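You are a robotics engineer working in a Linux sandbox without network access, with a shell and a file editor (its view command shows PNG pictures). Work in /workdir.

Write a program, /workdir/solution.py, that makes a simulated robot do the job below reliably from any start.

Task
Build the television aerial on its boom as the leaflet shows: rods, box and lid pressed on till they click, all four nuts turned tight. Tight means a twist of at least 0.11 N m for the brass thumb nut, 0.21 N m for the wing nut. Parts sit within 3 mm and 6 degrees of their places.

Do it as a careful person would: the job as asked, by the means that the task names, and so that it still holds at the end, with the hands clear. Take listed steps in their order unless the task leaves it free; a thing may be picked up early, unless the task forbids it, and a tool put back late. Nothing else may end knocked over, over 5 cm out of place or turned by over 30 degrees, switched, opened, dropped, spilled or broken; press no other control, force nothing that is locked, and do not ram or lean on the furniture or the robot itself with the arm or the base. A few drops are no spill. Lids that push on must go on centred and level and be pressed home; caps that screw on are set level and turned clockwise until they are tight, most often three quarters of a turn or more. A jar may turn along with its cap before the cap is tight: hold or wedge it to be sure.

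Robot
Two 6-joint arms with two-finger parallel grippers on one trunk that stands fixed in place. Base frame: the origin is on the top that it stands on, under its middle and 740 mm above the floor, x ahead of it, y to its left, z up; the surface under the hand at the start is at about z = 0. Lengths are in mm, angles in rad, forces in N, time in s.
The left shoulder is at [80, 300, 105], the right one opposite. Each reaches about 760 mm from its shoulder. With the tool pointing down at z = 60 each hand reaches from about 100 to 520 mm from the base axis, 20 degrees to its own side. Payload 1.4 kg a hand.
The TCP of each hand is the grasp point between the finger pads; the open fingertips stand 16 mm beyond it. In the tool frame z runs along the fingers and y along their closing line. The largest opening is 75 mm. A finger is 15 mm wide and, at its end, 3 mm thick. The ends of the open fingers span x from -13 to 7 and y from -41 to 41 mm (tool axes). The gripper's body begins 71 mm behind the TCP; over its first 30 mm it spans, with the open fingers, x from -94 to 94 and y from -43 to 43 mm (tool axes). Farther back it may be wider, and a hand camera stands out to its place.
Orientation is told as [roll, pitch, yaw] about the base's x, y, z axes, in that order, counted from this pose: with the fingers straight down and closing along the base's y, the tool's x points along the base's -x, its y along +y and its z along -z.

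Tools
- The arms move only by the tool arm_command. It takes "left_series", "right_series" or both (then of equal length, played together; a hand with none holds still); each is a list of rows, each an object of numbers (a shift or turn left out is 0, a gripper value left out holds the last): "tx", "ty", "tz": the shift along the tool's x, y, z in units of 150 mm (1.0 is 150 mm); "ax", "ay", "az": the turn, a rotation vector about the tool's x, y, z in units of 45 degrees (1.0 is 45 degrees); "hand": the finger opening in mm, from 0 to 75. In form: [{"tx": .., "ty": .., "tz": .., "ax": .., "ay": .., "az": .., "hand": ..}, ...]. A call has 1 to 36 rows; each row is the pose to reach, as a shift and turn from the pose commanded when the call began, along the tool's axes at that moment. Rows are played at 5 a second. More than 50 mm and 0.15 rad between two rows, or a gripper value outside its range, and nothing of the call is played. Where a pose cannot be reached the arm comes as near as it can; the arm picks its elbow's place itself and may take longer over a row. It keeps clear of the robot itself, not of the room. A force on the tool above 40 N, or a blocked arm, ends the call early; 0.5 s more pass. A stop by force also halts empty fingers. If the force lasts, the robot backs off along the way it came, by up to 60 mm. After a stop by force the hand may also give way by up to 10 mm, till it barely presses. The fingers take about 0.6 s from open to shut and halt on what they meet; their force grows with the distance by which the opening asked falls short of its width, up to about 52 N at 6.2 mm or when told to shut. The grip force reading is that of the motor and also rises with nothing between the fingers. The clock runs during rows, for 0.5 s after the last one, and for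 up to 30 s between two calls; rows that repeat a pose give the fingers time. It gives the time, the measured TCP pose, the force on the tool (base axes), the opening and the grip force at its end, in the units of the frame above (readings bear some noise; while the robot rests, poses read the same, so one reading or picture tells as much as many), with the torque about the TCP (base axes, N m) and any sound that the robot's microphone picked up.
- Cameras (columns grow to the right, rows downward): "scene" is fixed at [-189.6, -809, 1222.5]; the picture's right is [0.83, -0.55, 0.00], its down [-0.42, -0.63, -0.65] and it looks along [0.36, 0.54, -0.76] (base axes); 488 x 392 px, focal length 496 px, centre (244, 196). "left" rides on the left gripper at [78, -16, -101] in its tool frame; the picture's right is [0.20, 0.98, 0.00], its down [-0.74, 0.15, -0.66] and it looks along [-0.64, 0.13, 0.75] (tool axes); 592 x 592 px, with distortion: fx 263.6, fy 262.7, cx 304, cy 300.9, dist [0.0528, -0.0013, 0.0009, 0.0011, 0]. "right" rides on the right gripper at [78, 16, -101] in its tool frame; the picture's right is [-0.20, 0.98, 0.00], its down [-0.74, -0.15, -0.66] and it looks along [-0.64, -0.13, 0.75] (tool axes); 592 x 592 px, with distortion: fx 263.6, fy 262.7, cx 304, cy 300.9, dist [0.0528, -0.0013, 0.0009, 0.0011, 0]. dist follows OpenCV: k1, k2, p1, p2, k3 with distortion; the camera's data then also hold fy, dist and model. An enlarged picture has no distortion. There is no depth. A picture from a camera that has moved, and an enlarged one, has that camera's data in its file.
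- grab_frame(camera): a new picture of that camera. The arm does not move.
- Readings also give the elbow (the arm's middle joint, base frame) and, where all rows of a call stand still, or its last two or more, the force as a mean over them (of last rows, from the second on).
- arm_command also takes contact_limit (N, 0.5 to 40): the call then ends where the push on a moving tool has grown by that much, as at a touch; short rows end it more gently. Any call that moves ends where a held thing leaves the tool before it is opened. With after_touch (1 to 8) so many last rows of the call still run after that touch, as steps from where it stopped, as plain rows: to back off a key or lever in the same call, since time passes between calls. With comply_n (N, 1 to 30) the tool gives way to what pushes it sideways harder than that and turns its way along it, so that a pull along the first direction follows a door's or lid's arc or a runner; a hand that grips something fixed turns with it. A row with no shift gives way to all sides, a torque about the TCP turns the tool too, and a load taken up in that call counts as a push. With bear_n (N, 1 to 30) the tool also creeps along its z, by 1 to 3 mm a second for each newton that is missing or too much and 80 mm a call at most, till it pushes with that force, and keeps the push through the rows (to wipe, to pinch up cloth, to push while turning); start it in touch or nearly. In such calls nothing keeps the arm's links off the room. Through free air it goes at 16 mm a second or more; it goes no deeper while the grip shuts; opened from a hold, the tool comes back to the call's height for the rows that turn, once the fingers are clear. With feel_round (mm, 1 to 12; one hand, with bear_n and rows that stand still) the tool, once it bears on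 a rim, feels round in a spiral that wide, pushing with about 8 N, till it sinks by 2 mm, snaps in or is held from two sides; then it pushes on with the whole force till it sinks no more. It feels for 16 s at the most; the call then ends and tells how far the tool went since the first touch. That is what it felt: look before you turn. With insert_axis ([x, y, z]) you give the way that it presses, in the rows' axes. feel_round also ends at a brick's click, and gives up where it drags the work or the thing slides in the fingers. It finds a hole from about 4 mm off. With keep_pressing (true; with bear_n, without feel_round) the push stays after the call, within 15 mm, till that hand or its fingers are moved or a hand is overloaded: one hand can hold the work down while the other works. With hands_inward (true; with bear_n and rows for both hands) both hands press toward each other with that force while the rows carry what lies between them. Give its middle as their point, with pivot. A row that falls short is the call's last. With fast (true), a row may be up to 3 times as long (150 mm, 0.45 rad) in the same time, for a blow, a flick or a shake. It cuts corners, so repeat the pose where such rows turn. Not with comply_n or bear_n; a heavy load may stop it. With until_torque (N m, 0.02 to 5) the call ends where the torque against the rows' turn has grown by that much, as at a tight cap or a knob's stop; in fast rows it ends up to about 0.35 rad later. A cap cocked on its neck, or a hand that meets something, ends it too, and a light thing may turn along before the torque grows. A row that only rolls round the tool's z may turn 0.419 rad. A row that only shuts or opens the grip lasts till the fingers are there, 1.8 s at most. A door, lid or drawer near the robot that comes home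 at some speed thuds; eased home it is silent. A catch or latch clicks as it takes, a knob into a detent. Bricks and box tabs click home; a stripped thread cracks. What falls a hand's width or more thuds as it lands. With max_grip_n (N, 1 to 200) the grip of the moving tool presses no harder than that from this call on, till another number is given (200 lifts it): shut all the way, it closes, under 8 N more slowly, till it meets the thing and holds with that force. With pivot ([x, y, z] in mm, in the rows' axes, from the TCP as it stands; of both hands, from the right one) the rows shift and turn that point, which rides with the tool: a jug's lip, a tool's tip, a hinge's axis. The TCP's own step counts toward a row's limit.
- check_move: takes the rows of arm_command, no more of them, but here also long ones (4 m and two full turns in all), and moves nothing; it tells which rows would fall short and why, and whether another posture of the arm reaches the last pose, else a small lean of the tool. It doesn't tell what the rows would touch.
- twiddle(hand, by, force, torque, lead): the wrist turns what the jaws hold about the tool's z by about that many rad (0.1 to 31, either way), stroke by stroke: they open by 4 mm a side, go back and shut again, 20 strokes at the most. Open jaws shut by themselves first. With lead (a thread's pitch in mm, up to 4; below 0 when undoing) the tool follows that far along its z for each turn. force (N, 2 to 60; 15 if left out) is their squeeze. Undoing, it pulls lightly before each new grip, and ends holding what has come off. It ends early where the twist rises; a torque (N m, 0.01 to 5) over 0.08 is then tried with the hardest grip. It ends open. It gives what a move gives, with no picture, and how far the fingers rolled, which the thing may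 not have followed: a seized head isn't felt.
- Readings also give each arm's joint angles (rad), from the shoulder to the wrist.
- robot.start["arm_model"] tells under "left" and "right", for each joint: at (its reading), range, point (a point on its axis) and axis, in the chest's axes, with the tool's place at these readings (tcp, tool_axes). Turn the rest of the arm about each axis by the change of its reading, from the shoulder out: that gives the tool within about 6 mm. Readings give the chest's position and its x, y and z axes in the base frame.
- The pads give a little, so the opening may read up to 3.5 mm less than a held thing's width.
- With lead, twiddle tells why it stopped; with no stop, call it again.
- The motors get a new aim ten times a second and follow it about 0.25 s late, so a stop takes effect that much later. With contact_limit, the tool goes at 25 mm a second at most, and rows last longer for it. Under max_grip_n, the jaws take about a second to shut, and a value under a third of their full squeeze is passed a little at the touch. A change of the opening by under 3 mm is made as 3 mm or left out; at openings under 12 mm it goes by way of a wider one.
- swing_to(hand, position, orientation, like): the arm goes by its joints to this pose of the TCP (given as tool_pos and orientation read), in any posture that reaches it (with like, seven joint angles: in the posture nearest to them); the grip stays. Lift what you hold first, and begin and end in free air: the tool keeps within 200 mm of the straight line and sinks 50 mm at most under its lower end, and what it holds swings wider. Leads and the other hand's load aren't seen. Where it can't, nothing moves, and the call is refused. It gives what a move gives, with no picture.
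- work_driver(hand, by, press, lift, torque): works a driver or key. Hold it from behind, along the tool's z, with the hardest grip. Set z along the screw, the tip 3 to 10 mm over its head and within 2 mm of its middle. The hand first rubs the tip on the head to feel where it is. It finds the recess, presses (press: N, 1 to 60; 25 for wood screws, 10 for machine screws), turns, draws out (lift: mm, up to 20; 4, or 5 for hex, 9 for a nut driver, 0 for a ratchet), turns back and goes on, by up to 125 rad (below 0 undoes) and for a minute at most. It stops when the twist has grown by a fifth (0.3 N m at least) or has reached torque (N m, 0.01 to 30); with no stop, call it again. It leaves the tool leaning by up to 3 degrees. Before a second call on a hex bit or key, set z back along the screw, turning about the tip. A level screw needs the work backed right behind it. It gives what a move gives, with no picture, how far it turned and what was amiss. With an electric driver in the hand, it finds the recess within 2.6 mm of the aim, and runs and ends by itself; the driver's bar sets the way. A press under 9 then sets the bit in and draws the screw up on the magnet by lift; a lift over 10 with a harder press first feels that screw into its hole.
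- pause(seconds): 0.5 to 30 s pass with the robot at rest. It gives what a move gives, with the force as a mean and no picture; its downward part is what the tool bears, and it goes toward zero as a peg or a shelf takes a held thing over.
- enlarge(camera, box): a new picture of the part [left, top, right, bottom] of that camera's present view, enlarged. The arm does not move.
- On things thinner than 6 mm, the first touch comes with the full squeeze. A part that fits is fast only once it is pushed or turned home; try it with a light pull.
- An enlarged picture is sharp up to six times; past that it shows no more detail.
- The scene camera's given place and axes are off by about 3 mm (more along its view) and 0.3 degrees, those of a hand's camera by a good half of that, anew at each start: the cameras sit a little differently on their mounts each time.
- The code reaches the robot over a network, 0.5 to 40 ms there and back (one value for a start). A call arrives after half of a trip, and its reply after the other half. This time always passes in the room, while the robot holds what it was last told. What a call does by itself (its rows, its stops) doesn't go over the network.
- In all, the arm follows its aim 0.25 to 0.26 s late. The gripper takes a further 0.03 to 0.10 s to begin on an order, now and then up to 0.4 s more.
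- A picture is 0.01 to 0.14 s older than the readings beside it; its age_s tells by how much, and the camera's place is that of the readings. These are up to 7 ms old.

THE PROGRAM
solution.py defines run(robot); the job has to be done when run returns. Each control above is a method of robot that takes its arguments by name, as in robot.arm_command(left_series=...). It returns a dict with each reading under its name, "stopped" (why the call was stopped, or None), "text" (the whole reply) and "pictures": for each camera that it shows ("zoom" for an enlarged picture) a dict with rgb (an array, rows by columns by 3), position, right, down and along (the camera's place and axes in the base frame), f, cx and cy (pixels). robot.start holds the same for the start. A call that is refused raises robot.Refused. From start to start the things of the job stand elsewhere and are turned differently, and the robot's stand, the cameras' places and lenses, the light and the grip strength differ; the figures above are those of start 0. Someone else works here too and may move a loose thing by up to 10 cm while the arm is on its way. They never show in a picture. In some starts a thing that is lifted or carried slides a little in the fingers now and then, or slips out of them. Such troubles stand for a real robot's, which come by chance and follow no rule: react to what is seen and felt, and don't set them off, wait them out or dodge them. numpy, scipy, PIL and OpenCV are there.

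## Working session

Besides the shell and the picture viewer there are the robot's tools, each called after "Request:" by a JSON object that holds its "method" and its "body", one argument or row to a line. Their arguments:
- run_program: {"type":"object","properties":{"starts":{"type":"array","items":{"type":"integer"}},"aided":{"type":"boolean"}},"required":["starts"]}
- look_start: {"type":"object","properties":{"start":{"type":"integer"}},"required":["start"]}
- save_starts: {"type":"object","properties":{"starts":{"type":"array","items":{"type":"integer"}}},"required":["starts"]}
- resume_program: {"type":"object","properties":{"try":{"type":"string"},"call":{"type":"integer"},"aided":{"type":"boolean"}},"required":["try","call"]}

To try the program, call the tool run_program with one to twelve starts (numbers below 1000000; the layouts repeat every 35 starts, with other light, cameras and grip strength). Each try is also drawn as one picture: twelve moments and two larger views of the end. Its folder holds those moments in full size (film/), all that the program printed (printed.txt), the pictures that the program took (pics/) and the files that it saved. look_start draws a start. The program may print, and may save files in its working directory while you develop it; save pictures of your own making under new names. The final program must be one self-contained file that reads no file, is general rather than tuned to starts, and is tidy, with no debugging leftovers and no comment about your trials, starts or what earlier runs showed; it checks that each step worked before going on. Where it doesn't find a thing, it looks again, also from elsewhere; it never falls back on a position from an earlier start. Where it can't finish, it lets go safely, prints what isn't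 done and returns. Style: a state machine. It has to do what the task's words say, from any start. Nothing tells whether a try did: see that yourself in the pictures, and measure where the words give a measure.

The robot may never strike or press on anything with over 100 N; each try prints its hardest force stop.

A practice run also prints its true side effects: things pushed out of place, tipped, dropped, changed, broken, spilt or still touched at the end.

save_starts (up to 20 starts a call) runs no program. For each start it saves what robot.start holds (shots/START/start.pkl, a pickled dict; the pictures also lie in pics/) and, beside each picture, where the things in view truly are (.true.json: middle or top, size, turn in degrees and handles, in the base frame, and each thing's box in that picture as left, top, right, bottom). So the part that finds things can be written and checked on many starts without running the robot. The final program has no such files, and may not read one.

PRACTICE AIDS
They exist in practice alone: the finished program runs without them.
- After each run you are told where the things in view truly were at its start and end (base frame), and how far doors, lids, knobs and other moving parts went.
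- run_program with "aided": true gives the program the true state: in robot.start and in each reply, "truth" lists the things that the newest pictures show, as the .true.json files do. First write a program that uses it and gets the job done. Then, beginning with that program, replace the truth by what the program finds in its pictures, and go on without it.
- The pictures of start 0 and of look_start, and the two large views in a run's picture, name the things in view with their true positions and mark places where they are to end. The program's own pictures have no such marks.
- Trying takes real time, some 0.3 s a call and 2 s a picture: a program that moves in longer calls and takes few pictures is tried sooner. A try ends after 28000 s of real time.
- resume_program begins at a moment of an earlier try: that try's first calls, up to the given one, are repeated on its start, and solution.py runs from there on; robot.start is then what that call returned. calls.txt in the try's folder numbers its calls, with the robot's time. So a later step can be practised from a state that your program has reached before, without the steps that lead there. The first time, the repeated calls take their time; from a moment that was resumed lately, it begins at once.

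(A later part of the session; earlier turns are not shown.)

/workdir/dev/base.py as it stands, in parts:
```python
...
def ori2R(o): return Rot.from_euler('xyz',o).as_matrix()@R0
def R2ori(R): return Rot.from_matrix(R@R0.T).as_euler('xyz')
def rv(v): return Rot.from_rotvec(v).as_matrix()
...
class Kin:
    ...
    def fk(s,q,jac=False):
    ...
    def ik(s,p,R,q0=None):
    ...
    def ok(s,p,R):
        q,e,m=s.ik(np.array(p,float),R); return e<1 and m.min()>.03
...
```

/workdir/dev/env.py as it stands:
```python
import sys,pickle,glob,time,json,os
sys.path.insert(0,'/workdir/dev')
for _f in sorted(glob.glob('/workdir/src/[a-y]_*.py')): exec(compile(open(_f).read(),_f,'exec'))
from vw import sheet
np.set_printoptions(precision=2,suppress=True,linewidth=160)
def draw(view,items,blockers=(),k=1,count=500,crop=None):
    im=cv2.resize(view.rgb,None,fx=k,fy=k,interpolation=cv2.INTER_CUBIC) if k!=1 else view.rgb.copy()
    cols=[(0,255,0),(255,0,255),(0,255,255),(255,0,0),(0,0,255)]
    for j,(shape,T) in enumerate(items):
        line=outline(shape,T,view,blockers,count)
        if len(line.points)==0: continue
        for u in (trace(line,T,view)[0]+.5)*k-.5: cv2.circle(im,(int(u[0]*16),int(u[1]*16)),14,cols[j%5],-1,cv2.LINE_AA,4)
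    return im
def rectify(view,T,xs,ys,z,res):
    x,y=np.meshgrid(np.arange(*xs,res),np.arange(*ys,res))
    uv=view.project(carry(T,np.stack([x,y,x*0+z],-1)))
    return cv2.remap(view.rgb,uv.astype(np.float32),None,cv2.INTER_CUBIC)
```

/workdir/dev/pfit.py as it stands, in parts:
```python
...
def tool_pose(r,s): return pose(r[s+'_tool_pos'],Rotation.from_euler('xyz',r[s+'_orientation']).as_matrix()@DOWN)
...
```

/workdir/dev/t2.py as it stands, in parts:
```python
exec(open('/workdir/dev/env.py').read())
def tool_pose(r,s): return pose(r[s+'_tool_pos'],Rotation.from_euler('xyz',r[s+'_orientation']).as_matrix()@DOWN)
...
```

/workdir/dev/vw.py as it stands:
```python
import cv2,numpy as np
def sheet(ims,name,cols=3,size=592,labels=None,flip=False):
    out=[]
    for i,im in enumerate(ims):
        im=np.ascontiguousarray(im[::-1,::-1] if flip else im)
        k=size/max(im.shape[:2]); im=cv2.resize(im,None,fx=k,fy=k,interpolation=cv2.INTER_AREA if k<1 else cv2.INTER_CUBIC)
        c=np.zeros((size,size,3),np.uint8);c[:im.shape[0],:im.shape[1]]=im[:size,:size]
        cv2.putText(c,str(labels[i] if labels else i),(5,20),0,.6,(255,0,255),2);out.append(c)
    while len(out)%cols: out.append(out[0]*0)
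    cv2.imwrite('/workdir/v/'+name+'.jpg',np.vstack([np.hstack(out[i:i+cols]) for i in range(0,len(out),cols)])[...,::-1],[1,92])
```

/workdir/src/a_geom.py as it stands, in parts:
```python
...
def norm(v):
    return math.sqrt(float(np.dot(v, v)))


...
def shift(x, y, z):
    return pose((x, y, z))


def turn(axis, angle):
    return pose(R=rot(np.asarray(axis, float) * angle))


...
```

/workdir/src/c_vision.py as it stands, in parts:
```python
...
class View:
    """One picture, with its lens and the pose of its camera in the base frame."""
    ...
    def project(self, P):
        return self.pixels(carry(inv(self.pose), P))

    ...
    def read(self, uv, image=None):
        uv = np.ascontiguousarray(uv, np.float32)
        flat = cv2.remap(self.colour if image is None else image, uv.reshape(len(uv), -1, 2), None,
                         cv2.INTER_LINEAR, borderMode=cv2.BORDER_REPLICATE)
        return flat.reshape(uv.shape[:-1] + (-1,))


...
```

```bash
cd /workdir
cat dev/base.py > solution.py; cat >> solution.py <<'E'

def run(robot):
    side='left';k=Kin(robot.start,side);log=[]
    p=np.array([330,200,100.]);R=ori2R([0,0,0])
    r=robot.swing_to(hand=side,position=p.tolist(),orientation=R2ori(R).tolist());print(r['text'])
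    state=[p,R]
    def go(tag,poses,**kw):
        p0,Ra=state;rows=[]
        for p1,R1 in poses:
            t=Ra.T@(p1-p0)/150;a=Rot.from_matrix(Ra.T@R1).as_rotvec()/(np.pi/4)
            rows.append(dict(zip(('tx','ty','tz','ax','ay','az'),map(float,np.r_[t,a]))))
        r=robot.arm_command(left_series=rows,**kw);state[:]=poses[-1]
        log.append((tag,state[0],state[1],r));return r
    print(go('still',[(p,R)])['text'])
    print(robot.check_move(left_series=[{'tx':.1},{'tz':-3}])['text'])
    for i in range(4): log.append(('pause',p,R,robot.pause(seconds=[.5,1,3,10][i])))
    for ax in range(3):
        for d in list(range(1,11))+list(range(9,-11,-1))+list(range(-9,1)):
            go('ax%d'%ax,[(p+d*np.eye(3)[ax],R)])
    for ax in range(3):
        for d in list(range(1,5))+list(range(3,-5,-1))+list(range(-3,1)):
            go('rot%d'%ax,[(p,rv(np.eye(3)[ax]*d*.015)@R)])
    rng=np.random.default_rng(0)
    for i in range(40):
        p1=p+rng.uniform(-1,1,3)*[60,100,25];R1=rv(rng.uniform(-1,1,3)*[.3,.2,1])@ori2R([0,-.2,0])
        if not k.ok(p1,R1): continue
        p0,Ra=state;w=Rot.from_matrix(R1@Ra.T).as_rotvec();n=int(max(np.linalg.norm(p1-p0)/25,np.linalg.norm(w)/.12))+1
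        go('far',[(p0+(p1-p0)*t,rv(w*t)@Ra) for t in np.arange(1,n+1)/n])
        log.append(('wait',p1,R1,robot.pause(seconds=1)))
    pickle.dump(log,open('log.pkl','wb'))
E
```

```text
(no output)
```

Request:
{"method": "run_program", "body": {
  "starts": [1],
  "aided": true
}}

```text
start 1: the program ran to its end; ended at 289 s after 255 calls; force stops 0; side effects: yagi boom is still touched; picture: runs/011_start1/film.png
truly, at the start (base frame, mm): folded dipole middle [355.0, 268.0, 20.0], turned -90.0 degrees; matching board middle [397.0, 129.0, 7.0], turned 171.0 degrees; mast clamp block middle [693.0, 220.0, 11.0], turned 133.0 degrees; mast clamp strap middle [562.0, 336.0, 8.0], turned -155.0 degrees; short aerial rod middle [224.0, -335.0, 8.0], turned -160.0 degrees; short aerial rod middle [391.0, -170.0, 8.0], turned -2.0 degrees; short aerial rod middle [621.0, -460.0, 8.0], turned -56.0 degrees; short aerial rod middle [397.0, -395.0, 8.0], turned -155.0 degrees; short aerial rod middle [492.0, -436.0, 8.0], turned 1.0 degrees; short aerial rod middle [469.0, -157.0, 8.0], turned 171.0 degrees; short aerial rod middle [535.0, -163.0, 8.0], turned 4.0 degrees; long reflector rod middle [294.0, 397.0, 8.0], turned 83.0 degrees; junction box base middle [494.0, 96.0, 19.0], turned 4.0 degrees; junction box lid middle [435.0, -41.0, 18.0], turned -68.0 degrees; wing nut middle [595.0, -346.0, 5.0], turned -151.0 degrees; aerial boom middle [330.0, -80.0, 46.0], turned -90.0 degrees
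truly, at the end (base frame, mm): folded dipole middle [355.0, 268.0, 20.0], turned -90.0 degrees; matching board middle [397.0, 129.0, 7.0], turned 171.0 degrees; mast clamp block middle [693.0, 220.0, 11.0], turned 133.0 degrees; mast clamp strap middle [562.0, 336.0, 8.0], turned -155.0 degrees; short aerial rod middle [224.0, -335.0, 8.0], turned -160.0 degrees; short aerial rod middle [391.0, -170.0, 8.0], turned -2.0 degrees; short aerial rod middle [621.0, -460.0, 8.0], turned -56.0 degrees; short aerial rod middle [397.0, -395.0, 8.0], turned -155.0 degrees; short aerial rod middle [492.0, -436.0, 8.0], turned 1.0 degrees; short aerial rod middle [469.0, -157.0, 8.0], turned 171.0 degrees; short aerial rod middle [535.0, -163.0, 8.0], turned 4.0 degrees; long reflector rod middle [294.0, 397.0, 8.0], turned 83.0 degrees; junction box base middle [494.0, 96.0, 19.0], turned 4.0 degrees; junction box lid middle [435.0, -41.0, 18.0], turned -68.0 degrees; wing nut middle [595.0, -346.0, 5.0], turned -151.0 degrees; aerial boom middle [328.0, -79.0, 46.0], turned -90.0 degrees
clock: 1.0
left_tool_pos: [330.5, 198.2, 99.5]
left_orientation: [-0.009, 0.014, -0.003]
left_contact_force: [5.1, -0.3, 1.4]
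left_torque: [-0.05, 0.07, -0.08]
left_finger_gap: 74.9
left_gripper_force: 0.1
left_joint angles: [0.307, 0.236, 0.0, 1.665, 1.251, 1.559, 0.304]
left_elbow: [138.1, 274.8, 361.9]
right_tool_pos: [398.5, -294.9, 120.8]
right_orientation: [0.01, 0.021, -0.003]
right_contact_force: [2.0, -0.3, 0.0]
right_torque: [-0.03, 0.02, 0.03]
right_finger_gap: 74.9
right_gripper_force: 0.0
right_joint angles: [0.009, 0.454, 0.0, 1.286, 1.421, 1.56, 0.012]
right_elbow: [196.0, -299.0, 342.1]
chest position: [-0.1, 0.0, 105.1]
chest axes: [[1.0, 0.0, 0.0], [0.0, 1.0, 0.0], [0.0, 0.0, 1.0]]
clock: 1.7
left_tool_pos: [330.3, 198.2, 99.5]
left_orientation: [-0.009, 0.014, -0.005]
left_contact_force: [2.4, -0.2, -0.2]
left_mean force: [3.22, -0.45, 0.99]
left_torque: [-0.03, 0.04, -0.02]
left_finger_gap: 74.9
left_gripper_force: 0.1
left_joint angles: [0.307, 0.236, 0.0, 1.665, 1.253, 1.559, 0.302]
left_elbow: [138.1, 274.8, 361.9]
right_tool_pos: [398.5, -294.7, 120.7]
right_orientation: [0.01, 0.021, -0.003]
right_contact_force: [0.0, -0.5, 0.5]
right_mean force: [0.01, 0.36, 0.01]
right_torque: [0.02, -0.01, -0.02]
right_finger_gap: 74.9
right_gripper_force: 0.2
right_joint angles: [0.009, 0.456, 0.0, 1.286, 1.422, 1.56, 0.012]
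right_elbow: [196.0, -299.0, 342.1]
left joints allow a turn about the tool's z of: [2.443, -1.745]
chest position: [-0.1, 0.0, 105.1]
chest axes: [[1.0, 0.0, 0.0], [0.0, 1.0, 0.0], [0.0, 0.0, 1.0]]
left hand would fall short: row 2 (row 2: joint 4 at its end (1 is at the shoulder); short by 375.0 mm and 0.0 rad; no clear posture reaches the last pose from here)
```

```bash
cd /workdir; export OMP_NUM_THREADS=1 OPENBLAS_NUM_THREADS=1; cat > dev/t11.py <<'E'
from base import *
np.set_printoptions(precision=1,suppress=True,linewidth=200)
L=pickle.load(open('runs/011_start1/log.pkl','rb'));st=pickle.load(open('shots/1/start.pkl','rb'));k=Kin(st,'left')
last=None
for i,(tag,p,R,r) in enumerate(L):
    q=np.array(r['left_joint angles'])[k.idx];qc=k.ik(p,R,q)[0]
    pr=np.array(r['left_tool_pos']);Rr=ori2R(r['left_orientation'])
    if tag in('ax0','ax1','ax2') and i%2: continue
    if tag.startswith('rot') and i%2: continue
    if i>205: break
    print(tag,p-[330,200,100],'read',pr-[330,200,100],'rot mrad',1000*Rot.from_matrix(Rr@R.T).as_rotvec(),'dq',(1000*(q-qc)).round(0),'F',r['left_contact_force'])
E
PYTHONPATH=dev python dev/t11.py
```

```text
Traceback (most recent call last):
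  File "/workdir/dev/t11.py", line 1, in <module>
    from base import *
  File "/workdir/dev/base.py", line 1, in <module>
    import numpy as np, pickle, time, cv2
ModuleNotFoundError: No module named 'cv2'
```

```bash
cd /workdir; export OMP_NUM_THREADS=1 OPENBLAS_NUM_THREADS=1; python dev/t11.py
```

```text
still [0. 0. 0.] read [ 0.3 -1.8 -0.5] rot mrad [-9.  14.  -4.9] dq [ -1.  13. -11.  11. -12.  -6.] F [2.4, -0.2, -0.2]
pause [0. 0. 0.] read [ 0.2 -1.8 -0.5] rot mrad [-9.  14.  -4.9] dq [ -1.  13. -11.  11. -12.  -6.] F [3.5, -0.8, 1.2]
pause [0. 0. 0.] read [ 0.1 -1.8 -0.5] rot mrad [-9.  16.  -4.9] dq [ -1.  13. -11.  11. -12.  -6.] F [3.7, -1.2, 0.2]
pause [0. 0. 0.] read [ 0.  -1.8 -0.6] rot mrad [-9.  16.  -4.9] dq [ -1.  13. -11.   9. -12.  -6.] F [2.5, 0.1, 0.5]
pause [0. 0. 0.] read [-0.6 -1.6 -0.6] rot mrad [-9.  16.  -4.9] dq [ -1.  11.  -9.   9. -12.  -4.] F [2.6, -1.1, 0.4]
ax0 [2. 0. 0.] read [-0.4 -1.1 -0.7] rot mrad [-7.  16.  -2.9] dq [ -1.   6.  -0.   7. -12.  -4.] F [-0.8, 0.2, -0.4]
ax0 [4. 0. 0.] read [-0.3 -0.8 -0.9] rot mrad [-7.  16.  -2.9] dq [  1.  -1.   9.   5. -12.  -3.] F [-0.7, 1.5, -1.6]
ax0 [6. 0. 0.] read [ 1.4 -0.8 -0.1] rot mrad [-9. 11. -2.] dq [  1.  -9.  13.   3. -12.  -1.] F [-1.8, 0.7, -0.3]
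ax0 [8. 0. 0.] read [ 3.8 -1.7  0.7] rot mrad [-11.   7.  -2.] dq [  3. -11.  11.   2. -12.   1.] F [-3.8, 0.7, -1.1]
ax0 [10.  0.  0.] read [ 5.6 -2.2  0.8] rot mrad [-11.   5.  -2.] dq [  5. -11.  13.   2. -12.   3.] F [-5.1, 1.1, -1.3]
ax0 [8. 0. 0.] read [ 5.9 -2.2  0.9] rot mrad [-11.   3.  -2.] dq [  3.  -6.   4.   2. -12.   1.] F [-0.4, -0.4, -0.7]
ax0 [6. 0. 0.] read [ 5.8 -2.3  0.9] rot mrad [-11.   3.  -2.] dq [  1.   1.  -5.   3. -12.  -1.] F [0.8, -1.2, 0.8]
ax0 [4. 0. 0.] read [ 4.1 -2.1 -0.4] rot mrad [-9.  9. -2.] dq [  1.   9.  -7.   5. -12.  -1.] F [2.2, -1.3, 0.7]
ax0 [2. 0. 0.] read [ 3.  -1.9 -0.9] rot mrad [-9.  12.  -2.9] dq [ -1.  16. -12.   7. -12.  -4.] F [2.7, -1.8, 1.1]
ax0 [0. 0. 0.] read [ 0.2 -1.7 -1.4] rot mrad [-7.  18.  -2.9] dq [ -1.  16. -11.   9. -12.  -4.] F [3.7, -0.6, 1.3]
ax0 [-2.  0.  0.] read [-2.2 -0.9 -1.7] rot mrad [-5. 19. -5.] dq [ -3.  16.  -9.   9. -12.  -6.] F [2.6, -0.8, 1.0]
ax0 [-4.  0.  0.] read [-5.  -0.3 -1.9] rot mrad [-5. 19. -4.] dq [ -3.  14.  -5.   9. -12.  -8.] F [4.7, -0.4, 0.6]
ax0 [-6.  0.  0.] read [-6.1 -0.6 -1.6] rot mrad [-5. 19. -4.] dq [ -3.  17. -10.  11. -12.  -7.] F [3.8, -0.2, 0.5]
ax0 [-8.  0.  0.] read [-8.1 -0.5 -1.9] rot mrad [-5. 19. -4.] dq [ -5.  17. -10.  10. -12.  -9.] F [3.8, -0.2, 0.8]
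ax0 [-10.   0.   0.] read [-9.5 -0.4 -1.1] rot mrad [-7.  17.  -1.9] dq [ -4.  15. -11.   9. -11.  -7.] F [4.6, -1.5, 0.8]
ax0 [-8.  0.  0.] read [-10.   -0.6  -1.4] rot mrad [-6.  17.  -3.9] dq [ -2.   8.  -2.   8. -11.  -4.] F [1.7, -0.6, 0.8]
ax0 [-6.  0.  0.] read [-9.8 -0.3 -1.5] rot mrad [-6.  17.  -1.9] dq [  0.   1.   7.   7. -11.  -3.] F [-0.7, -0.3, -2.1]
ax0 [-4.  0.  0.] read [-9.2  0.2 -1. ] rot mrad [-7.  17.   0.1] dq [ -1.  -6.  13.   7. -11.  -1.] F [-2.8, 0.0, -2.1]
ax0 [-2.  0.  0.] read [-6.2 -0.6  0.9] rot mrad [-9.  7.  0.] dq [  1. -12.  11.   3. -11.   1.] F [-2.5, 0.4, -1.9]
ax0 [0. 0. 0.] read [-4.9 -0.7  0.8] rot mrad [-9.  7.  2.] dq [  1. -15.  17.   2. -11.   3.] F [-2.6, 0.3, -1.1]
ax1 [0. 2. 0.] read [-4.7  0.3  0.6] rot mrad [-9.  7.  3.] dq [  3. -12.  12.   2. -11.   7.] F [-2.3, -0.1, -0.9]
ax1 [0. 4. 0.] read [-3.8  1.8  0.9] rot mrad [-9.  7.  5.] dq [  4.  -9.   9.   3. -11.   8.] F [-1.5, 0.2, -1.3]
ax1 [0. 6. 0.] read [-3.5  3.3  0.8] rot mrad [-9.  5.  5.] dq [  4.  -7.   6.   3. -11.   9.] F [-1.4, -0.2, 0.2]
ax1 [0. 8. 0.] read [-2.5  5.9  0.8] rot mrad [-9.  5.  5.] dq [  3.  -5.   4.   4. -11.   8.] F [-2.3, 0.7, 0.1]
ax1 [ 0. 10.  0.] read [-2.1  7.3  0.9] rot mrad [-9.  5.  5.] dq [  4.  -4.   1.   4. -11.   9.] F [0.4, -0.6, 1.2]
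ax1 [0. 8. 0.] read [-2.4  6.8  0.8] rot mrad [-9.  5.  3.] dq [  1.  -6.   4.   4. -11.   5.] F [-0.7, 0.1, 0.4]
ax1 [0. 6. 0.] read [-2.7  5.9  0.8] rot mrad [-9.  5.  2.] dq [ -3.  -7.   6.   3. -11.  -1.] F [-1.2, 1.8, -0.3]
ax1 [0. 4. 0.] read [-2.7  5.3  0.9] rot mrad [-9.  5.  0.] dq [ -6.  -9.   9.   3. -11.  -6.] F [-1.4, 1.2, -0.8]
ax1 [0. 2. 0.] read [-3.5  3.2  0.7] rot mrad [-9.  5. -1.] dq [ -4. -12.  12.   2. -11.  -7.] F [-2.1, 0.9, -1.3]
ax1 [0. 0. 0.] read [-3.5  1.4  0.4] rot mrad [-9.  7. -3.] dq [ -4. -10.  12.   2. -11.  -8.] F [-4.3, 2.2, -1.8]
ax1 [ 0. -2.  0.] read [-3.6 -0.9  0.4] rot mrad [-9.  7. -3.] dq [ -5. -10.  13.   1. -11.  -9.] F [-3.2, 2.4, -1.3]
ax1 [ 0. -4.  0.] read [-2.6 -3.1  1.2] rot mrad [-11.   4.  -3.] dq [ -6. -12.   8.   1. -11.  -9.] F [-2.6, 1.7, -0.6]
ax1 [ 0. -6.  0.] read [-2.9 -5.6  0.9] rot mrad [-11.   3.  -4.] dq [ -4. -12.  11.   0. -11.  -7.] F [-2.1, 1.7, -0.9]
ax1 [ 0. -8.  0.] read [-2.5 -6.9  0.6] rot mrad [-11.   3.  -4.] dq [ -5. -11.  11.  -1. -11.  -8.] F [-2.6, 1.4, -1.6]
ax1 [  0. -10.   0.] read [-2.5 -9.4  0.2] rot mrad [-11.   3.  -4.] dq [ -4. -10.  11.  -1. -11.  -7.] F [-2.4, 2.3, -0.6]
ax1 [ 0. -8.  0.] read [-2.5 -9.   0.3] rot mrad [-9.  3. -2.] dq [  1.  -7.   7.  -1. -11.  -1.] F [-2.2, 1.1, -0.9]
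ax1 [ 0. -6.  0.] read [-2.  -8.   0.5] rot mrad [-11.   4.   0.] dq [  3.  -5.   4.   0. -11.   3.] F [-0.8, 0.4, -0.1]
ax1 [ 0. -4.  0.] read [-1.6 -7.7  0.6] rot mrad [-11.   4.   2.] dq [  6.  -3.   1.   1. -11.   8.] F [-0.8, -0.9, -0.2]
ax1 [ 0. -2.  0.] read [-1.  -5.3  0.3] rot mrad [-9.  4.  5.] dq [  4.  -0.  -1.   1. -11.  11.] F [0.6, -0.9, 0.0]
ax1 [0. 0. 0.] read [-0.2 -3.5  0.3] rot mrad [-9.  4.  5.] dq [  4.   2.  -4.   2. -11.  11.] F [0.9, -0.5, 0.9]
ax2 [0. 0. 2.] read [-0.4 -3.4  0.5] rot mrad [-9.  4.  7.] dq [  4.   3.   3.  -6. -11.  11.] F [-0.8, -0.7, -0.3]
ax2 [0. 0. 4.] read [-1.1 -3.   0.9] rot mrad [-9.  7.  7.] dq [  4.   3.  10.  -8. -11.  11.] F [-3.5, -0.3, -2.5]
ax2 [0. 0. 6.] read [-1.  -3.1  1.2] rot mrad [-9.  5.  5.] dq [  4.   4.  14. -15. -11.  10.] F [-1.2, 0.1, -1.1]
ax2 [0. 0. 8.] read [-0.8 -2.9  3.7] rot mrad [-9.  7.  5.] dq [  4.   4.  13. -14. -11.  10.] F [-2.9, -0.2, -1.4]
ax2 [ 0.  0. 10.] read [-0.1 -2.7  6. ] rot mrad [-8.  6.  5.] dq [  3.   5.  11. -12. -11.   8.] F [-1.8, -0.1, -1.6]
ax2 [0. 0. 8.] read [ 0.2 -2.9  6. ] rot mrad [-8.  4.  5.] dq [ 3.  4.  4. -7. -9.  8.] F [-1.1, -0.3, -0.5]
ax2 [0. 0. 6.] read [ 0.2 -3.   5.7] rot mrad [-8.  4.  5.] dq [ 3.  4. -4. -1. -9.  8.] F [0.3, -0.1, 0.4]
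ax2 [0. 0. 4.] read [-1.  -2.4  4.3] rot mrad [-7.  7.  5.] dq [ 3.  1. -4.  6. -9.  8.] F [0.6, -1.0, 1.3]
ax2 [0. 0. 2.] read [-0.8 -2.2  3.8] rot mrad [-7.  7.  5.] dq [ 3.  3. -9. 12. -9.  8.] F [3.0, -0.9, 0.9]
ax2 [0. 0. 0.] read [-1.2 -2.3  1.3] rot mrad [-7.  7.  5.] dq [ 3.  2. -6.  9. -9.  6.] F [-1.3, -0.4, -0.4]
ax2 [ 0.  0. -2.] read [-1.3 -2.3  0.6] rot mrad [-7.  7.  3.] dq [ 3.  1. -9. 14. -9.  8.] F [1.9, -0.8, 2.3]
ax2 [ 0.  0. -4.] read [-1.6 -2.  -1. ] rot mrad [-7.  9.  5.] dq [ 3.  1. -9. 16. -9.  8.] F [1.5, -0.9, 1.0]
ax2 [ 0.  0. -6.] read [-1.2 -1.7 -3.4] rot mrad [-7.  7.  5.] dq [ 3. -0. -8. 13. -9.  6.] F [-0.3, -0.9, 0.7]
ax2 [ 0.  0. -8.] read [-0.5 -2.1 -4.7] rot mrad [-9.  3.  5.] dq [  1.  -1. -11.  12.  -9.   6.] F [1.2, -1.6, 0.8]
ax2 [  0.   0. -10.] read [-1.5 -2.3 -6.9] rot mrad [-9.  5.  4.] dq [ 3. -2. -8. 13. -9.  6.] F [1.1, -0.8, 0.1]
ax2 [ 0.  0. -8.] read [-1.6 -2.3 -6.9] rot mrad [-7.  5.  4.] dq [ 3. -1. -1.  7. -9.  6.] F [0.2, -0.1, 0.2]
ax2 [ 0.  0. -6.] read [-1.5 -2.  -6.8] rot mrad [-7.  5.  5.] dq [ 3. -0.  5. -1. -9.  6.] F [-0.4, 0.4, -0.8]
ax2 [ 0.  0. -4.] read [-1.9 -1.8 -6.2] rot mrad [-7.  7.  6.] dq [ 1.  1. 10. -5. -9.  6.] F [-1.8, -0.2, -2.1]
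ax2 [ 0.  0. -2.] read [-1.3 -2.5 -4.8] rot mrad [-9.  5.  4.] dq [ 4. -1. 12. -9. -9.  8.] F [-0.6, -0.1, -1.1]
ax2 [0. 0. 0.] read [-0.7 -2.1 -3.3] rot mrad [-9.  5.  5.] dq [  1.   2.  12. -12.  -9.   6.] F [-2.0, 0.7, -0.6]
rot0 [0. 0. 0.] read [-0.4 -0.1 -1.1] rot mrad [-16.   0.   0.] dq [ -6.  -7.  13. -11. -14.  -7.] F [-1.6, 0.2, -1.8]
rot0 [0. 0. 0.] read [-0.2  0.3  0. ] rot mrad [-11.  -3.  -0.] dq [-5. -9.  9. -8. -9. -5.] F [-3.3, 3.1, -1.7]
rot0 [0. 0. 0.] read [0.6 0.4 0.1] rot mrad [10. -6.  3.] dq [ 4.  0. -1. -1. 12.  7.] F [0.8, -0.2, 0.4]
rot0 [0. 0. 0.] read [ 0.2  0.9 -0.4] rot mrad [12.  7.  7.] dq [ 3.  9. -7.  9. 10. 10.] F [1.5, -0.5, 1.3]
rot0 [0. 0. 0.] read [-0.6  0.4 -1.3] rot mrad [14.  14.   6.9] dq [  3.  14. -10.  13.  10.  10.] F [2.3, -2.1, 0.9]
rot0 [0. 0. 0.] read [-1.1  0.8 -2.4] rot mrad [13.  16.   2.9] dq [ 2. 11. -2.  9.  7.  6.] F [-0.7, -1.0, -0.7]
rot0 [0. 0. 0.] read [-1.6  0.5 -2.5] rot mrad [-8.  14.  -1.9] dq [ -6.   3.   8.  -1. -11.  -6.] F [-0.8, -0.1, -1.8]
rot0 [0. 0. 0.] read [-0.6  0.1 -1.6] rot mrad [-10.   2.  -4.] dq [ -4.  -3.  10.  -8. -11.  -8.] F [-4.5, 2.1, -1.5]
rot1 [0. 0. 0.] read [-0.2  0.1 -0.1] rot mrad [-7.  -7.  -1.8] dq [ -2. -11.  11. -10.  -5.  -6.] F [-4.3, 2.5, -2.6]
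rot1 [0. 0. 0.] read [ 0.1  0.5 -0.1] rot mrad [  0. -13.   0.] dq [  1. -11.  13. -13.   4.   1.] F [-1.7, 0.4, -0.3]
rot1 [0. 0. 0.] read [-0.1  0.3 -1.9] rot mrad [ 0. 17.  0.] dq [-4. 14. -7.  9. -5. -4.] F [1.0, -0.6, 0.5]
rot1 [0. 0. 0.] read [-0.3  0.1 -1.5] rot mrad [-5.  21.  -3.9] dq [ -4.  16. -11.  15. -11.  -8.] F [2.8, -1.0, 0.7]
rot1 [0. 0. 0.] read [-0.7  0.4 -1.7] rot mrad [-2. 19. -4.] dq [-4. 15. -9. 12. -7. -8.] F [5.4, -0.2, 1.6]
rot1 [0. 0. 0.] read [-0.3 -0.1 -2.1] rot mrad [-2.  24.  -3.1] dq [ -4.  18. -12.  14. -10.  -6.] F [3.9, -0.7, 0.4]
rot1 [0. 0. 0.] read [-1.   0.  -1.2] rot mrad [-0. -1. -2.] dq [ 1. -4.  8. -5. -0. -1.] F [-4.8, 2.4, -2.6]
rot1 [0. 0. 0.] read [ 0.3  0.5 -0.4] rot mrad [  0. -14.   2.] dq [  1. -12.  13. -13.   3.   3.] F [-0.4, -0.2, -0.9]
rot2 [0. 0. 0.] read [0.2 0.  0. ] rot mrad [  2.3 -11.9  -9. ] dq [  5.  -8.  10. -12.   5.  -4.] F [0.6, -0.7, 0.2]
rot2 [0. 0. 0.] read [0.3 0.5 0. ] rot mrad [  2.5  -8.9 -15. ] dq [  3.  -7.   6.  -8.   5. -12.] F [-1.4, 1.0, -1.0]
rot2 [0. 0. 0.] read [0.2 0.7 0.1] rot mrad [ 2.3 -8.9  7. ] dq [-0. -8.  8. -8.  5.  6.] F [-1.1, 0.5, -0.8]
rot2 [0. 0. 0.] read [-0.2  0.3  0.1] rot mrad [ 2. -9.  9.] dq [  1. -10.  10.  -8.   5.  10.] F [-1.0, 0.3, -0.7]
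rot2 [0. 0. 0.] read [0.  1.3 0. ] rot mrad [  1.8 -10.   14. ] dq [ -3. -11.  11.  -9.   5.  13.] F [-1.1, 1.1, -0.9]
rot2 [0. 0. 0.] read [-0.3  1.9  0. ] rot mrad [ 3.5 -9.2 13. ] dq [ -4. -11.  11.  -9.   5.   9.] F [-3.1, 0.5, -1.4]
rot2 [0. 0. 0.] read [0.1 2.1 0.1] rot mrad [  3.6 -11.1  -7. ] dq [ -1.  -9.   9.  -9.   5. -10.] F [-2.1, 0.0, -0.2]
rot2 [0. 0. 0.] read [0.2 1.4 0.2] rot mrad [  2. -10.  -9.] dq [  1. -10.   8.  -8.   5. -10.] F [0.0, 0.4, -0.5]
far [ 16.4 -46.  -23. ] read [ 16.4 -43.  -25.7] rot mrad [13.3 12.1 -2.6] dq [-5. 12. -6.  9.  8. -9.] F [-0.8, 0.4, -1.1]
wait [ 16.4 -46.  -23. ] read [ 16.4 -43.  -25.6] rot mrad [12.6 11.4 -2.6] dq [-5. 12. -6.  9.  8. -9.] F [0.7, 0.0, 0.6]
far [12.8 45.9  2.2] read [12.1 45.5  0.1] rot mrad [-6.6 16.1 12.6] dq [ -4.  12.  -5.   8. -10.   9.] F [2.7, -0.6, 0.2]
wait [12.8 45.9  2.2] read [11.9 45.1  0. ] rot mrad [-4.9 17.1  9.6] dq [ -4.  12.  -5.   8. -10.   9.] F [2.5, -1.2, 0.3]
far [ 42.9 -93.3  11.5] read [ 40.1 -87.8  12.6] rot mrad [12.5  3.5 -1.8] dq [ -5. -11.  10.  12.  10.  -7.] F [0.2, -0.2, -0.3]
wait [ 42.9 -93.3  11.5] read [ 40.1 -87.8  12.5] rot mrad [12.5  3.5 -1.8] dq [ -5. -11.   8.  12.  10.  -7.] F [-1.5, 1.7, -0.5]
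far [-24.  -15.5 -23.6] read [  6.  -49.3   0.7] rot mrad [-148.3 -134.5  -27.4] dq [  24.  -11.  -44. -120. -102.   26.] F [4.4, -8.0, 6.7]
wait [-24.  -15.5 -23.6] read [  5.8 -49.2   0.7] rot mrad [-150.1 -135.2  -25.7] dq [  24.  -13.  -42. -122. -103.   26.] F [4.7, -8.6, 6.6]
far [ 13.8 -23.3  24.9] read [ 12.9 -22.7  25.7] rot mrad [-13.9  -2.5  -3.2] dq [ -5. -15.  14. -10. -11. -10.] F [-4.0, 2.2, -1.9]
wait [ 13.8 -23.3  24.9] read [ 13.1 -22.8  25.8] rot mrad [-13.9  -2.5  -3.2] dq [ -5. -15.  12. -12. -12. -10.] F [-2.3, 2.8, -1.8]
far [ 22.6 -22.2 -18.2] read [ 22.3 -22.2 -20. ] rot mrad [15.7  8.1  5.3] dq [ 6. 14. -9. 10. 14. 10.] F [1.9, -1.9, 0.9]
wait [ 22.6 -22.2 -18.2] read [ 21.8 -21.7 -20.2] rot mrad [18.   8.3  7.6] dq [ 6. 12. -5. 11. 14. 10.] F [2.2, -1.1, 0.2]
far [-1.7 77.9 21.7] read [-0.5 77.9 17.3] rot mrad [6.6 6.5 6.9] dq [  3.  11.   6. -11.   8.   8.] F [1.2, -1.5, -1.1]
wait [-1.7 77.9 21.7] read [-0.6 78.  17.3] rot mrad [6.6 6.5 6.9] dq [  3.  11.   6. -11.   8.   8.] F [0.6, -0.4, -0.6]
far [ 11.3 -32.4  -5.4] read [  9.5 -31.6  -5.8] rot mrad [-15.9  -4.2  -5.6] dq [ -4. -20.  25. -19. -12. -10.] F [-4.3, 4.1, -2.6]
wait [ 11.3 -32.4  -5.4] read [ 10.1 -32.2  -5.9] rot mrad [-15.9  -4.2  -5.6] dq [ -4. -18.  20. -19. -13. -10.] F [-1.6, 2.1, -1.2]
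far [-49.9  66.5  14.4] read [-50.5  67.2  12.3] rot mrad [10.8 -2.1  2.2] dq [  6.  -4.  13. -11.  11.  10.] F [-3.8, -0.1, -1.4]
wait [-49.9  66.5  14.4] read [-50.3  67.2  12.3] rot mrad [10.7 -3.5  2.4] dq [  6.  -4.  13. -11.  11.   8.] F [-2.1, -0.6, -1.3]
far [-19.7 -69.9  -2.5] read [-23.2 -66.6  -2.8] rot mrad [ 0.2 13.2  0.1] dq [ -4. -10.   9.   9. -12.  -3.] F [-2.8, 3.6, -1.4]
wait [-19.7 -69.9  -2.5] read [-23.6 -67.7  -2.7] rot mrad [-2.6 13.6 -2.3] dq [ -2. -10.   9.   9. -12.  -3.] F [-1.3, 2.2, -0.4]
far [-11.5 -60.3 -20.5] read [-10.3 -63.3 -18. ] rot mrad [-15.8  -9.7  -9.2] dq [  2.  -9.  -0. -10.  -9.  -6.] F [0.8, -1.7, 1.1]
wait [-11.5 -60.3 -20.5] read [-10.4 -63.2 -18.1] rot mrad [-14.9  -9.4  -8.9] dq [  2.  -7.  -0. -10.  -9.  -7.] F [0.1, 0.6, 0.4]
far [-36.1  88.4  -6.7] read [-31.5  88.3  -7.6] rot mrad [ 10.6 -11.9   6.4] dq [  9.   3.  -1. -16.  11.  14.] F [3.6, 0.8, 0.5]
wait [-36.1  88.4  -6.7] read [-31.6  88.8  -7.7] rot mrad [ 10.5 -10.4   7.5] dq [  8.   3.  -1. -16.  13.  14.] F [3.0, 0.0, 0.9]
far [-7.2 90.9 -0. ] read [-7.6 89.9 -0.8] rot mrad [-7.8 -6.6 -3.6] dq [ -2.  -8.  10. -11.  -8.  -4.] F [-3.5, 0.0, -1.7]
wait [-7.2 90.9 -0. ] read [-7.3 89.8 -0.7] rot mrad [-7.8 -6.6 -4.6] dq [ -2.  -8.  10. -11. -10.  -6.] F [-2.5, 0.0, -0.5]
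far [53.9 -8.  12.9] read [53.1 -9.3 13. ] rot mrad [-16.6  -6.7  11.5] dq [ -2. -11.  16. -13. -12.  11.] F [-4.6, 2.5, -2.1]
wait [53.9 -8.  12.9] read [53.1 -9.3 13.1] rot mrad [-16.6  -6.7  11.5] dq [ -2. -11.  16. -11. -12.  11.] F [-3.2, 1.0, -1.2]
far [-10.2  46.9  10.6] read [-11.2  45.7   9.4] rot mrad [-7.5 17.2  7.7] dq [ -3.  12.  -9.  12. -11.   6.] F [2.1, -0.6, 1.9]
wait [-10.2  46.9  10.6] read [-11.5  45.7   9.2] rot mrad [-5.8 17.9  4.5] dq [-1. 12. -7. 12. -9.  6.] F [1.8, -1.0, 0.5]
far [ 51.3  93.6 -24.3] read [ 50.5  93.7 -24.5] rot mrad [  8.8  -8.7 -10.9] dq [  5. -11.  15. -12.   9.  -6.] F [-3.6, -0.4, -1.7]
wait [ 51.3  93.6 -24.3] read [ 50.7  93.9 -24.4] rot mrad [  8.8  -8.7 -10.9] dq [  5. -11.  15. -12.  11.  -6.] F [-3.3, 0.2, -0.5]
far [-42.1  94.5  19.5] read [-40.7  96.2  19.4] rot mrad [ 8.7  3.6 12. ] dq [-4. 10. -6.  2.  8.  7.] F [2.5, 0.7, -0.4]
```

```bash
cd /workdir; export OMP_NUM_THREADS=1 OPENBLAS_NUM_THREADS=1; cat > dev/t12.py <<'E'
from base import *
np.set_printoptions(precision=3,suppress=True,linewidth=200)
L=pickle.load(open('runs/011_start1/log.pkl','rb'));st=pickle.load(open('shots/1/start.pkl','rb'));k=Kin(st,'left')
D=[];Tq=[];Q=[];QC=[]
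for i,(tag,p,R,r) in enumerate(L):
    q=np.array(r['left_joint angles'])[k.idx];qc=k.ik(p,R,q)[0]
    J=k.fk(q,True)[2];J[:3]/=1000
    D.append(q-qc);Tq.append(J.T@np.r_[r['left_contact_force'],r['left_torque']]);Q.append(q);QC.append(qc)
    if i>190 and abs(q-qc).max()>.03 or r['stopped']: print(i,tag,r['stopped'],q-qc,Tq[-1])
D=np.array(D);Tq=np.array(Tq);Q=np.array(Q)
for j in range(6):
    a=np.polyfit(D[:200,j],Tq[:200,j],1);print(j,a,np.std(Tq[:200,j]-np.polyval(a,D[:200,j])),np.unique(np.diff(np.unique(Q[:150,j]))).round(4))
for j in range(6): print(np.unique(Q[:150,j])[:24])
P=np.array([r['left_tool_pos'] for _,_,_,r in L]);print(np.std(P-np.array([k.fk(q)[0] for q in Q]),0),np.mean(P-np.array([k.fk(q)[0] for q in Q]),0))
E
python dev/t12.py; sed -n 1,8p runs/011_start1/calls.txt | cut -c1-300
```

```text
251 far None [ 0.002  0.003 -0.016 -0.06  -0.034 -0.003] [ 0.384 -0.196 -0.887 -0.689 -0.312  0.085]
252 wait None [ 0.002  0.003 -0.016 -0.06  -0.034 -0.003] [ 0.752 -0.455 -1.6   -1.063 -0.464  0.11 ]
0 [39.555  0.01 ] 0.18072442479212716 [0.001 0.002 0.002 0.004]
1 [-12.55    0.065] 0.31052887743033863 [0.001 0.002 0.002 0.003 0.004 0.014]
2 [82.388 -0.049] 0.4256223714252386 [0.001 0.001 0.002 0.004 0.005 0.008]
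3 [0.453 0.099] 0.5792149045425466 [0.001 0.001 0.002 0.003 0.003 0.005 0.006 0.007]
4 [8.229 0.022] 0.12427668514404165 [0.001 0.002 0.003 0.004 0.005 0.005 0.006 0.007 0.009 0.009 0.012]
5 [ 7.596 -0.008] 0.06465247221291333 [0.001 0.002]
[0.281 0.283 0.284 0.286 0.288 0.29  0.291 0.295 0.297 0.298 0.3   0.302 0.304 0.305 0.307 0.309 0.311 0.312 0.314 0.316 0.318 0.319 0.321 0.323]
[0.202 0.204 0.206 0.208 0.209 0.211 0.213 0.215 0.216 0.218 0.22  0.222 0.223 0.225 0.229 0.23  0.232 0.234 0.236 0.239 0.241 0.243 0.246 0.248]
[1.634 1.642 1.644 1.649 1.651 1.653 1.655 1.656 1.658 1.66  1.662 1.663 1.665 1.667 1.669 1.67  1.672 1.674 1.676 1.677 1.679 1.681 1.682 1.684]
[1.216 1.218 1.22  1.222 1.223 1.225 1.227 1.23  1.232 1.234 1.236 1.237 1.243 1.244 1.246 1.248 1.25  1.251 1.253 1.255 1.257 1.26  1.262 1.264]
[1.52  1.525 1.531 1.538 1.543 1.552 1.557 1.559 1.56  1.562 1.566 1.569 1.578 1.581 1.585 1.597 1.602 1.611 1.616 1.618]
[0.286 0.288 0.29  0.291 0.293 0.295 0.297 0.298 0.3   0.302 0.304 0.305 0.307 0.309 0.311 0.312 0.314 0.316 0.318 0.319 0.321 0.323 0.325 0.326]
[0.221 0.206 0.211] [ 0.063  0.074 -0.059]
1 1.0 s swing_to
2 1.7 s arm_command
3 1.8 s check_move
4 2.8 s pause
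5 4.3 s pause
6 7.8 s pause
7 18.4 s pause
8 19.1 s arm_command
```

```bash
cd /workdir
python - <<'E'
import json,numpy as np,collections
allr=collections.defaultdict(list)
for i in range(20):
    th={(t['name'],tuple(t['centre'])):t for c in('scene','left','right') for t in json.load(open(f'/workdir/shots/{i}/pics/000_{c}.true.json'))['things']}
    out=[]
    for t in th.values():
        x,y,z=t['centre'];b=300*np.sign(y or 1);r=np.hypot(x-60,y-b);az=np.degrees(np.arctan2(y-b,x-60))
        long=t['yaw']+(0 if 'clamp' in t['name'] else 90)
        allr[t['name']].append(r)
        if r>590: out.append(f"{t['name'].split()[-1]}:{r:.0f}/{abs((long-az+90)%180-90):.0f}@{x:.0f},{y:.0f}")
    print(i,len(th),out)
for k,v in allr.items(): print(k,len(v),np.percentile(v,[0,25,50,75,90,100]).round())
E
```

```text
0 16 ['strap:636/44@687,407']
1 16 ['block:638/40@693,220']
2 16 ['rod:649/8@696,-170']
3 16 ['dipole:609/64@485,736', 'block:664/36@630,640']
4 16 ['rod:593/22@559,-620']
5 16 ['rod:599/21@619,-514']
6 16 []
7 16 ['board:601/88@659,347', 'block:683/38@738,383']
8 16 []
9 16 ['block:685/62@687,575', 'strap:614/25@548,672', 'rod:614/38@619,-47']
10 16 []
11 16 ['strap:652/27@709,367', 'rod:606/54@599,-577', 'rod:592/3@650,-354']
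12 16 []
13 16 []
14 16 ['block:650/6@604,656']
15 16 ['base:601/54@647,427']
16 16 ['rod:663/70@686,-519']
17 16 []
18 16 []
19 16 ['strap:610/54@670,281']
folded dipole 20 [164. 232. 296. 358. 504. 609.]
matching board 19 [244. 351. 433. 484. 550. 601.]
mast clamp block 19 [218. 431. 488. 611. 668. 685.]
mast clamp strap 20 [267. 443. 467. 506. 616. 652.]
short aerial rod 154 [105. 234. 366. 440. 551. 663.]
long reflector rod 20 [139. 261. 313. 407. 473. 552.]
junction box base 20 [231. 408. 466. 502. 582. 601.]
brass thumb nut 21 [131. 293. 419. 480. 504. 526.]
junction box lid 14 [158. 404. 453. 482. 505. 514.]
wing nut 8 [204. 247. 445. 486. 512. 537.]
aerial boom 1 [348. 348. 348. 348. 348. 348.]
blue plug-in module 2 [412. 455. 499. 542. 568. 586.]
yellow plug-in module 1 [524. 524. 524. 524. 524. 524.]
white plug-in module 1 [552. 552. 552. 552. 552. 552.]
```

```bash
cd /workdir; export OMP_NUM_THREADS=1; python - <<'E'
import pickle,sys
sys.path.insert(0,'dev')
from vw import sheet
L=pickle.load(open('runs/010_start1/log.pkl','rb'))
sheet([l[2]['pictures']['zoom']['rgb'] for l in L],'a',cols=2,flip=True)
E
```

```text
(no output)
```

View /workdir/v/a.jpg

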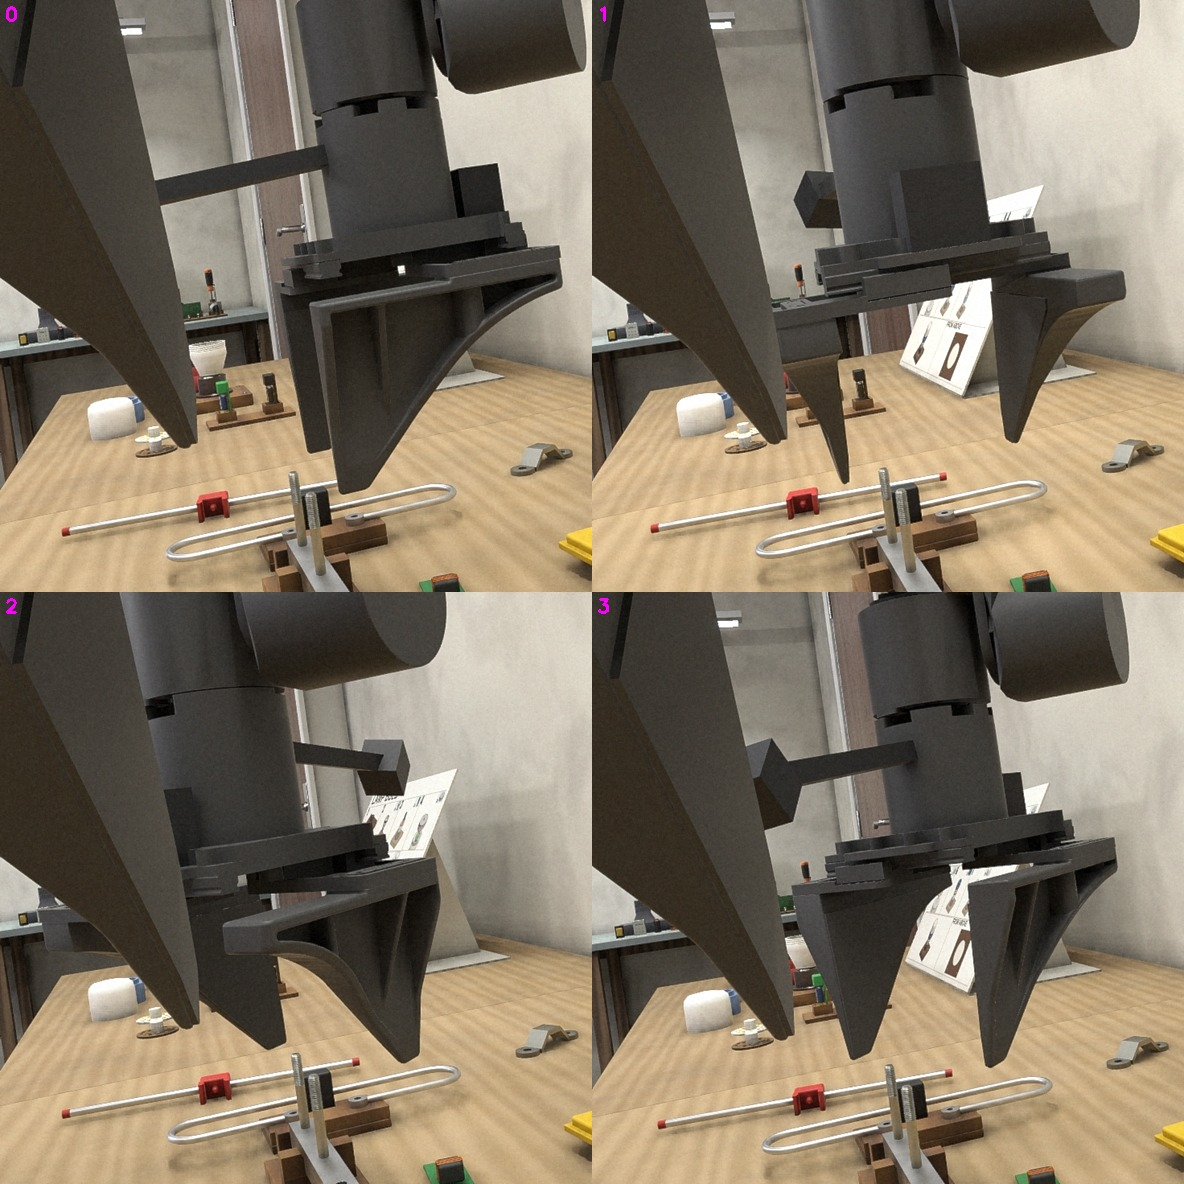

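```bash
cd /workdir; export OMP_NUM_THREADS=1 OPENBLAS_NUM_THREADS=1; cat > dev/t13.py <<'E'
for f in('env','pfit'): exec(open(f'/workdir/dev/{f}.py').read())
from scipy.optimize import least_squares
np.set_printoptions(precision=4)
rs=[l[3] for l in pickle.load(open('runs/009_start1/log.pkl','rb')) if l[0]=='view']+[l[3] for l in pickle.load(open('runs/011_start1/log.pkl','rb'))][200::2]+[pickle.load(open(f'shots/{i}/start.pkl','rb')) for i in range(20)]
D=[(sg,np.array(r[s+'_joint angles'])[[0,1,3,4,5,6]],tool_pose(r,s),r[s+'_elbow']) for r in rs for s,sg in(('left',1),('right',-1))]
def fk(p,sg,q):
    bx,by,sx,sz,L1,a1,L2,a2,L3,a3,a4,a5,tx,ty,tz,a0,wx=p
    T=shift(bx,by*sg,0)@turn(Z,-q[0]+a0)@shift(sx,0,sz)@turn(Y,q[1]+a1)@shift(0,0,L1);E=T[:3,3]
    T=T@turn(Y,q[2]+a2)@shift(0,0,L2)@turn(Y,q[3]+a3)@shift(wx,0,L3)@turn(X,-(q[4]+a4))@turn(Z,-(q[5]+a5))@shift(tx,ty,tz)
    return T,E
def res(p): return np.concatenate([np.r_[gap(fk(p,sg,q)[0],T)*[1,1,1,300,300,300],(fk(p,sg,q)[1]-E)] for sg,q,T,E in D[::2]+D[1::6]])
p0=[60,300,20,105,264,0,252,-.23,74,0,-1.57,0,46,0,165,0,0]
r=least_squares(res,p0,loss='soft_l1');print(r.x,r.fun.reshape(-1,9).std(0))
E
python dev/t13.py
```

```text
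[ 60.0503 299.11    19.7554 105.8076 263.3091   0.001  252.5981  -0.2345  72.8053   0.2331  -1.5705  -0.0037  43.867   -0.093  165.7231   0.0034   0.5046] [  0.4439  93.9767   0.2578  69.0334   0.4182 164.427    0.3916  27.3664   0.2446]
```

```bash
cd /workdir; export OMP_NUM_THREADS=1 OPENBLAS_NUM_THREADS=1; sed -i 's/turn(Z,-q\[0\]+a0)/turn(Z,-sg*(q[0]+a0))/; s/turn(X,-(q\[4\]+a4))@turn(Z,-(q\[5\]+a5))/turn(X,-sg*(q[4]+a4))@turn(Z,-sg*(q[5]+a5))/' dev/t13.py; python dev/t13.py; python - <<'E'
import pickle,numpy as np
s=pickle.load(open('/workdir/shots/1/start.pkl','rb'))
for k in ('axis','range','at'): print(k,s['arm_model']['right'][k])
E
```

```text
[ 59.922  300.0934  19.8994 105.1723 263.9631   0.0008 252.837   -0.2403  73.6628   0.2394  -1.5707   0.0001  44.0059  -0.0597 166.4211   0.       0.6478] [0.2266 0.2246 0.2582 0.2273 0.3606 0.257  0.3533 0.2521 0.2391]
axis [[0.0, 0.0, 1.0], [-0.0081, 1.0, 0.0], [0.0, 0.0, 0.0], [-0.0081, 1.0, 0.0], [-0.0081, 1.0, 0.0], [-0.9997, -0.0081, 0.0211], [-0.0212, 0.0105, -0.9997]]
range [[-2.58309, 3.01942], [-1.53589, 2.05949], [0.0, 0.0], [0.03491, 3.05433], [-1.53589, 1.53589], [0.03491, 3.10669], [-2.05949, 2.05949]]
at [0.00803, 0.45466, 0.0, 1.28578, 1.42227, 1.56015, 0.01222]
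```

```bash
cd /workdir; export OMP_NUM_THREADS=1 OPENBLAS_NUM_THREADS=1; cat > dev/t14.py <<'E'
exec(open('/workdir/dev/env.py').read())
ims=[]
for i in range(20):
    s=pickle.load(open(f'shots/{i}/start.pkl','rb'));v=View(s['pictures']['scene'])
    y,x=np.meshgrid(np.arange(1000,-1000,-4.),np.arange(900,-100,-4.))
    uv=v.project(np.stack([x,y,0*x],-1));im=cv2.remap(v.rgb,uv.astype(np.float32),None,cv2.INTER_CUBIC)
    for yy in range(-800,801,200): cv2.line(im,((1000-yy)//4,240),((1000-yy)//4,250),(0,255,0))
    for xx in range(0,801,200): cv2.line(im,(0,(900-xx)//4),(8,(900-xx)//4),(0,255,0))
    cv2.putText(im,str(i),(15,20),0,.6,(255,0,255),2);ims.append(im)
cv2.imwrite('v/a.jpg',np.vstack([np.hstack(ims[i:i+4]) for i in range(0,20,4)])[...,::-1],[1,92])
E
python dev/t14.py
```

```text
(no output)
```

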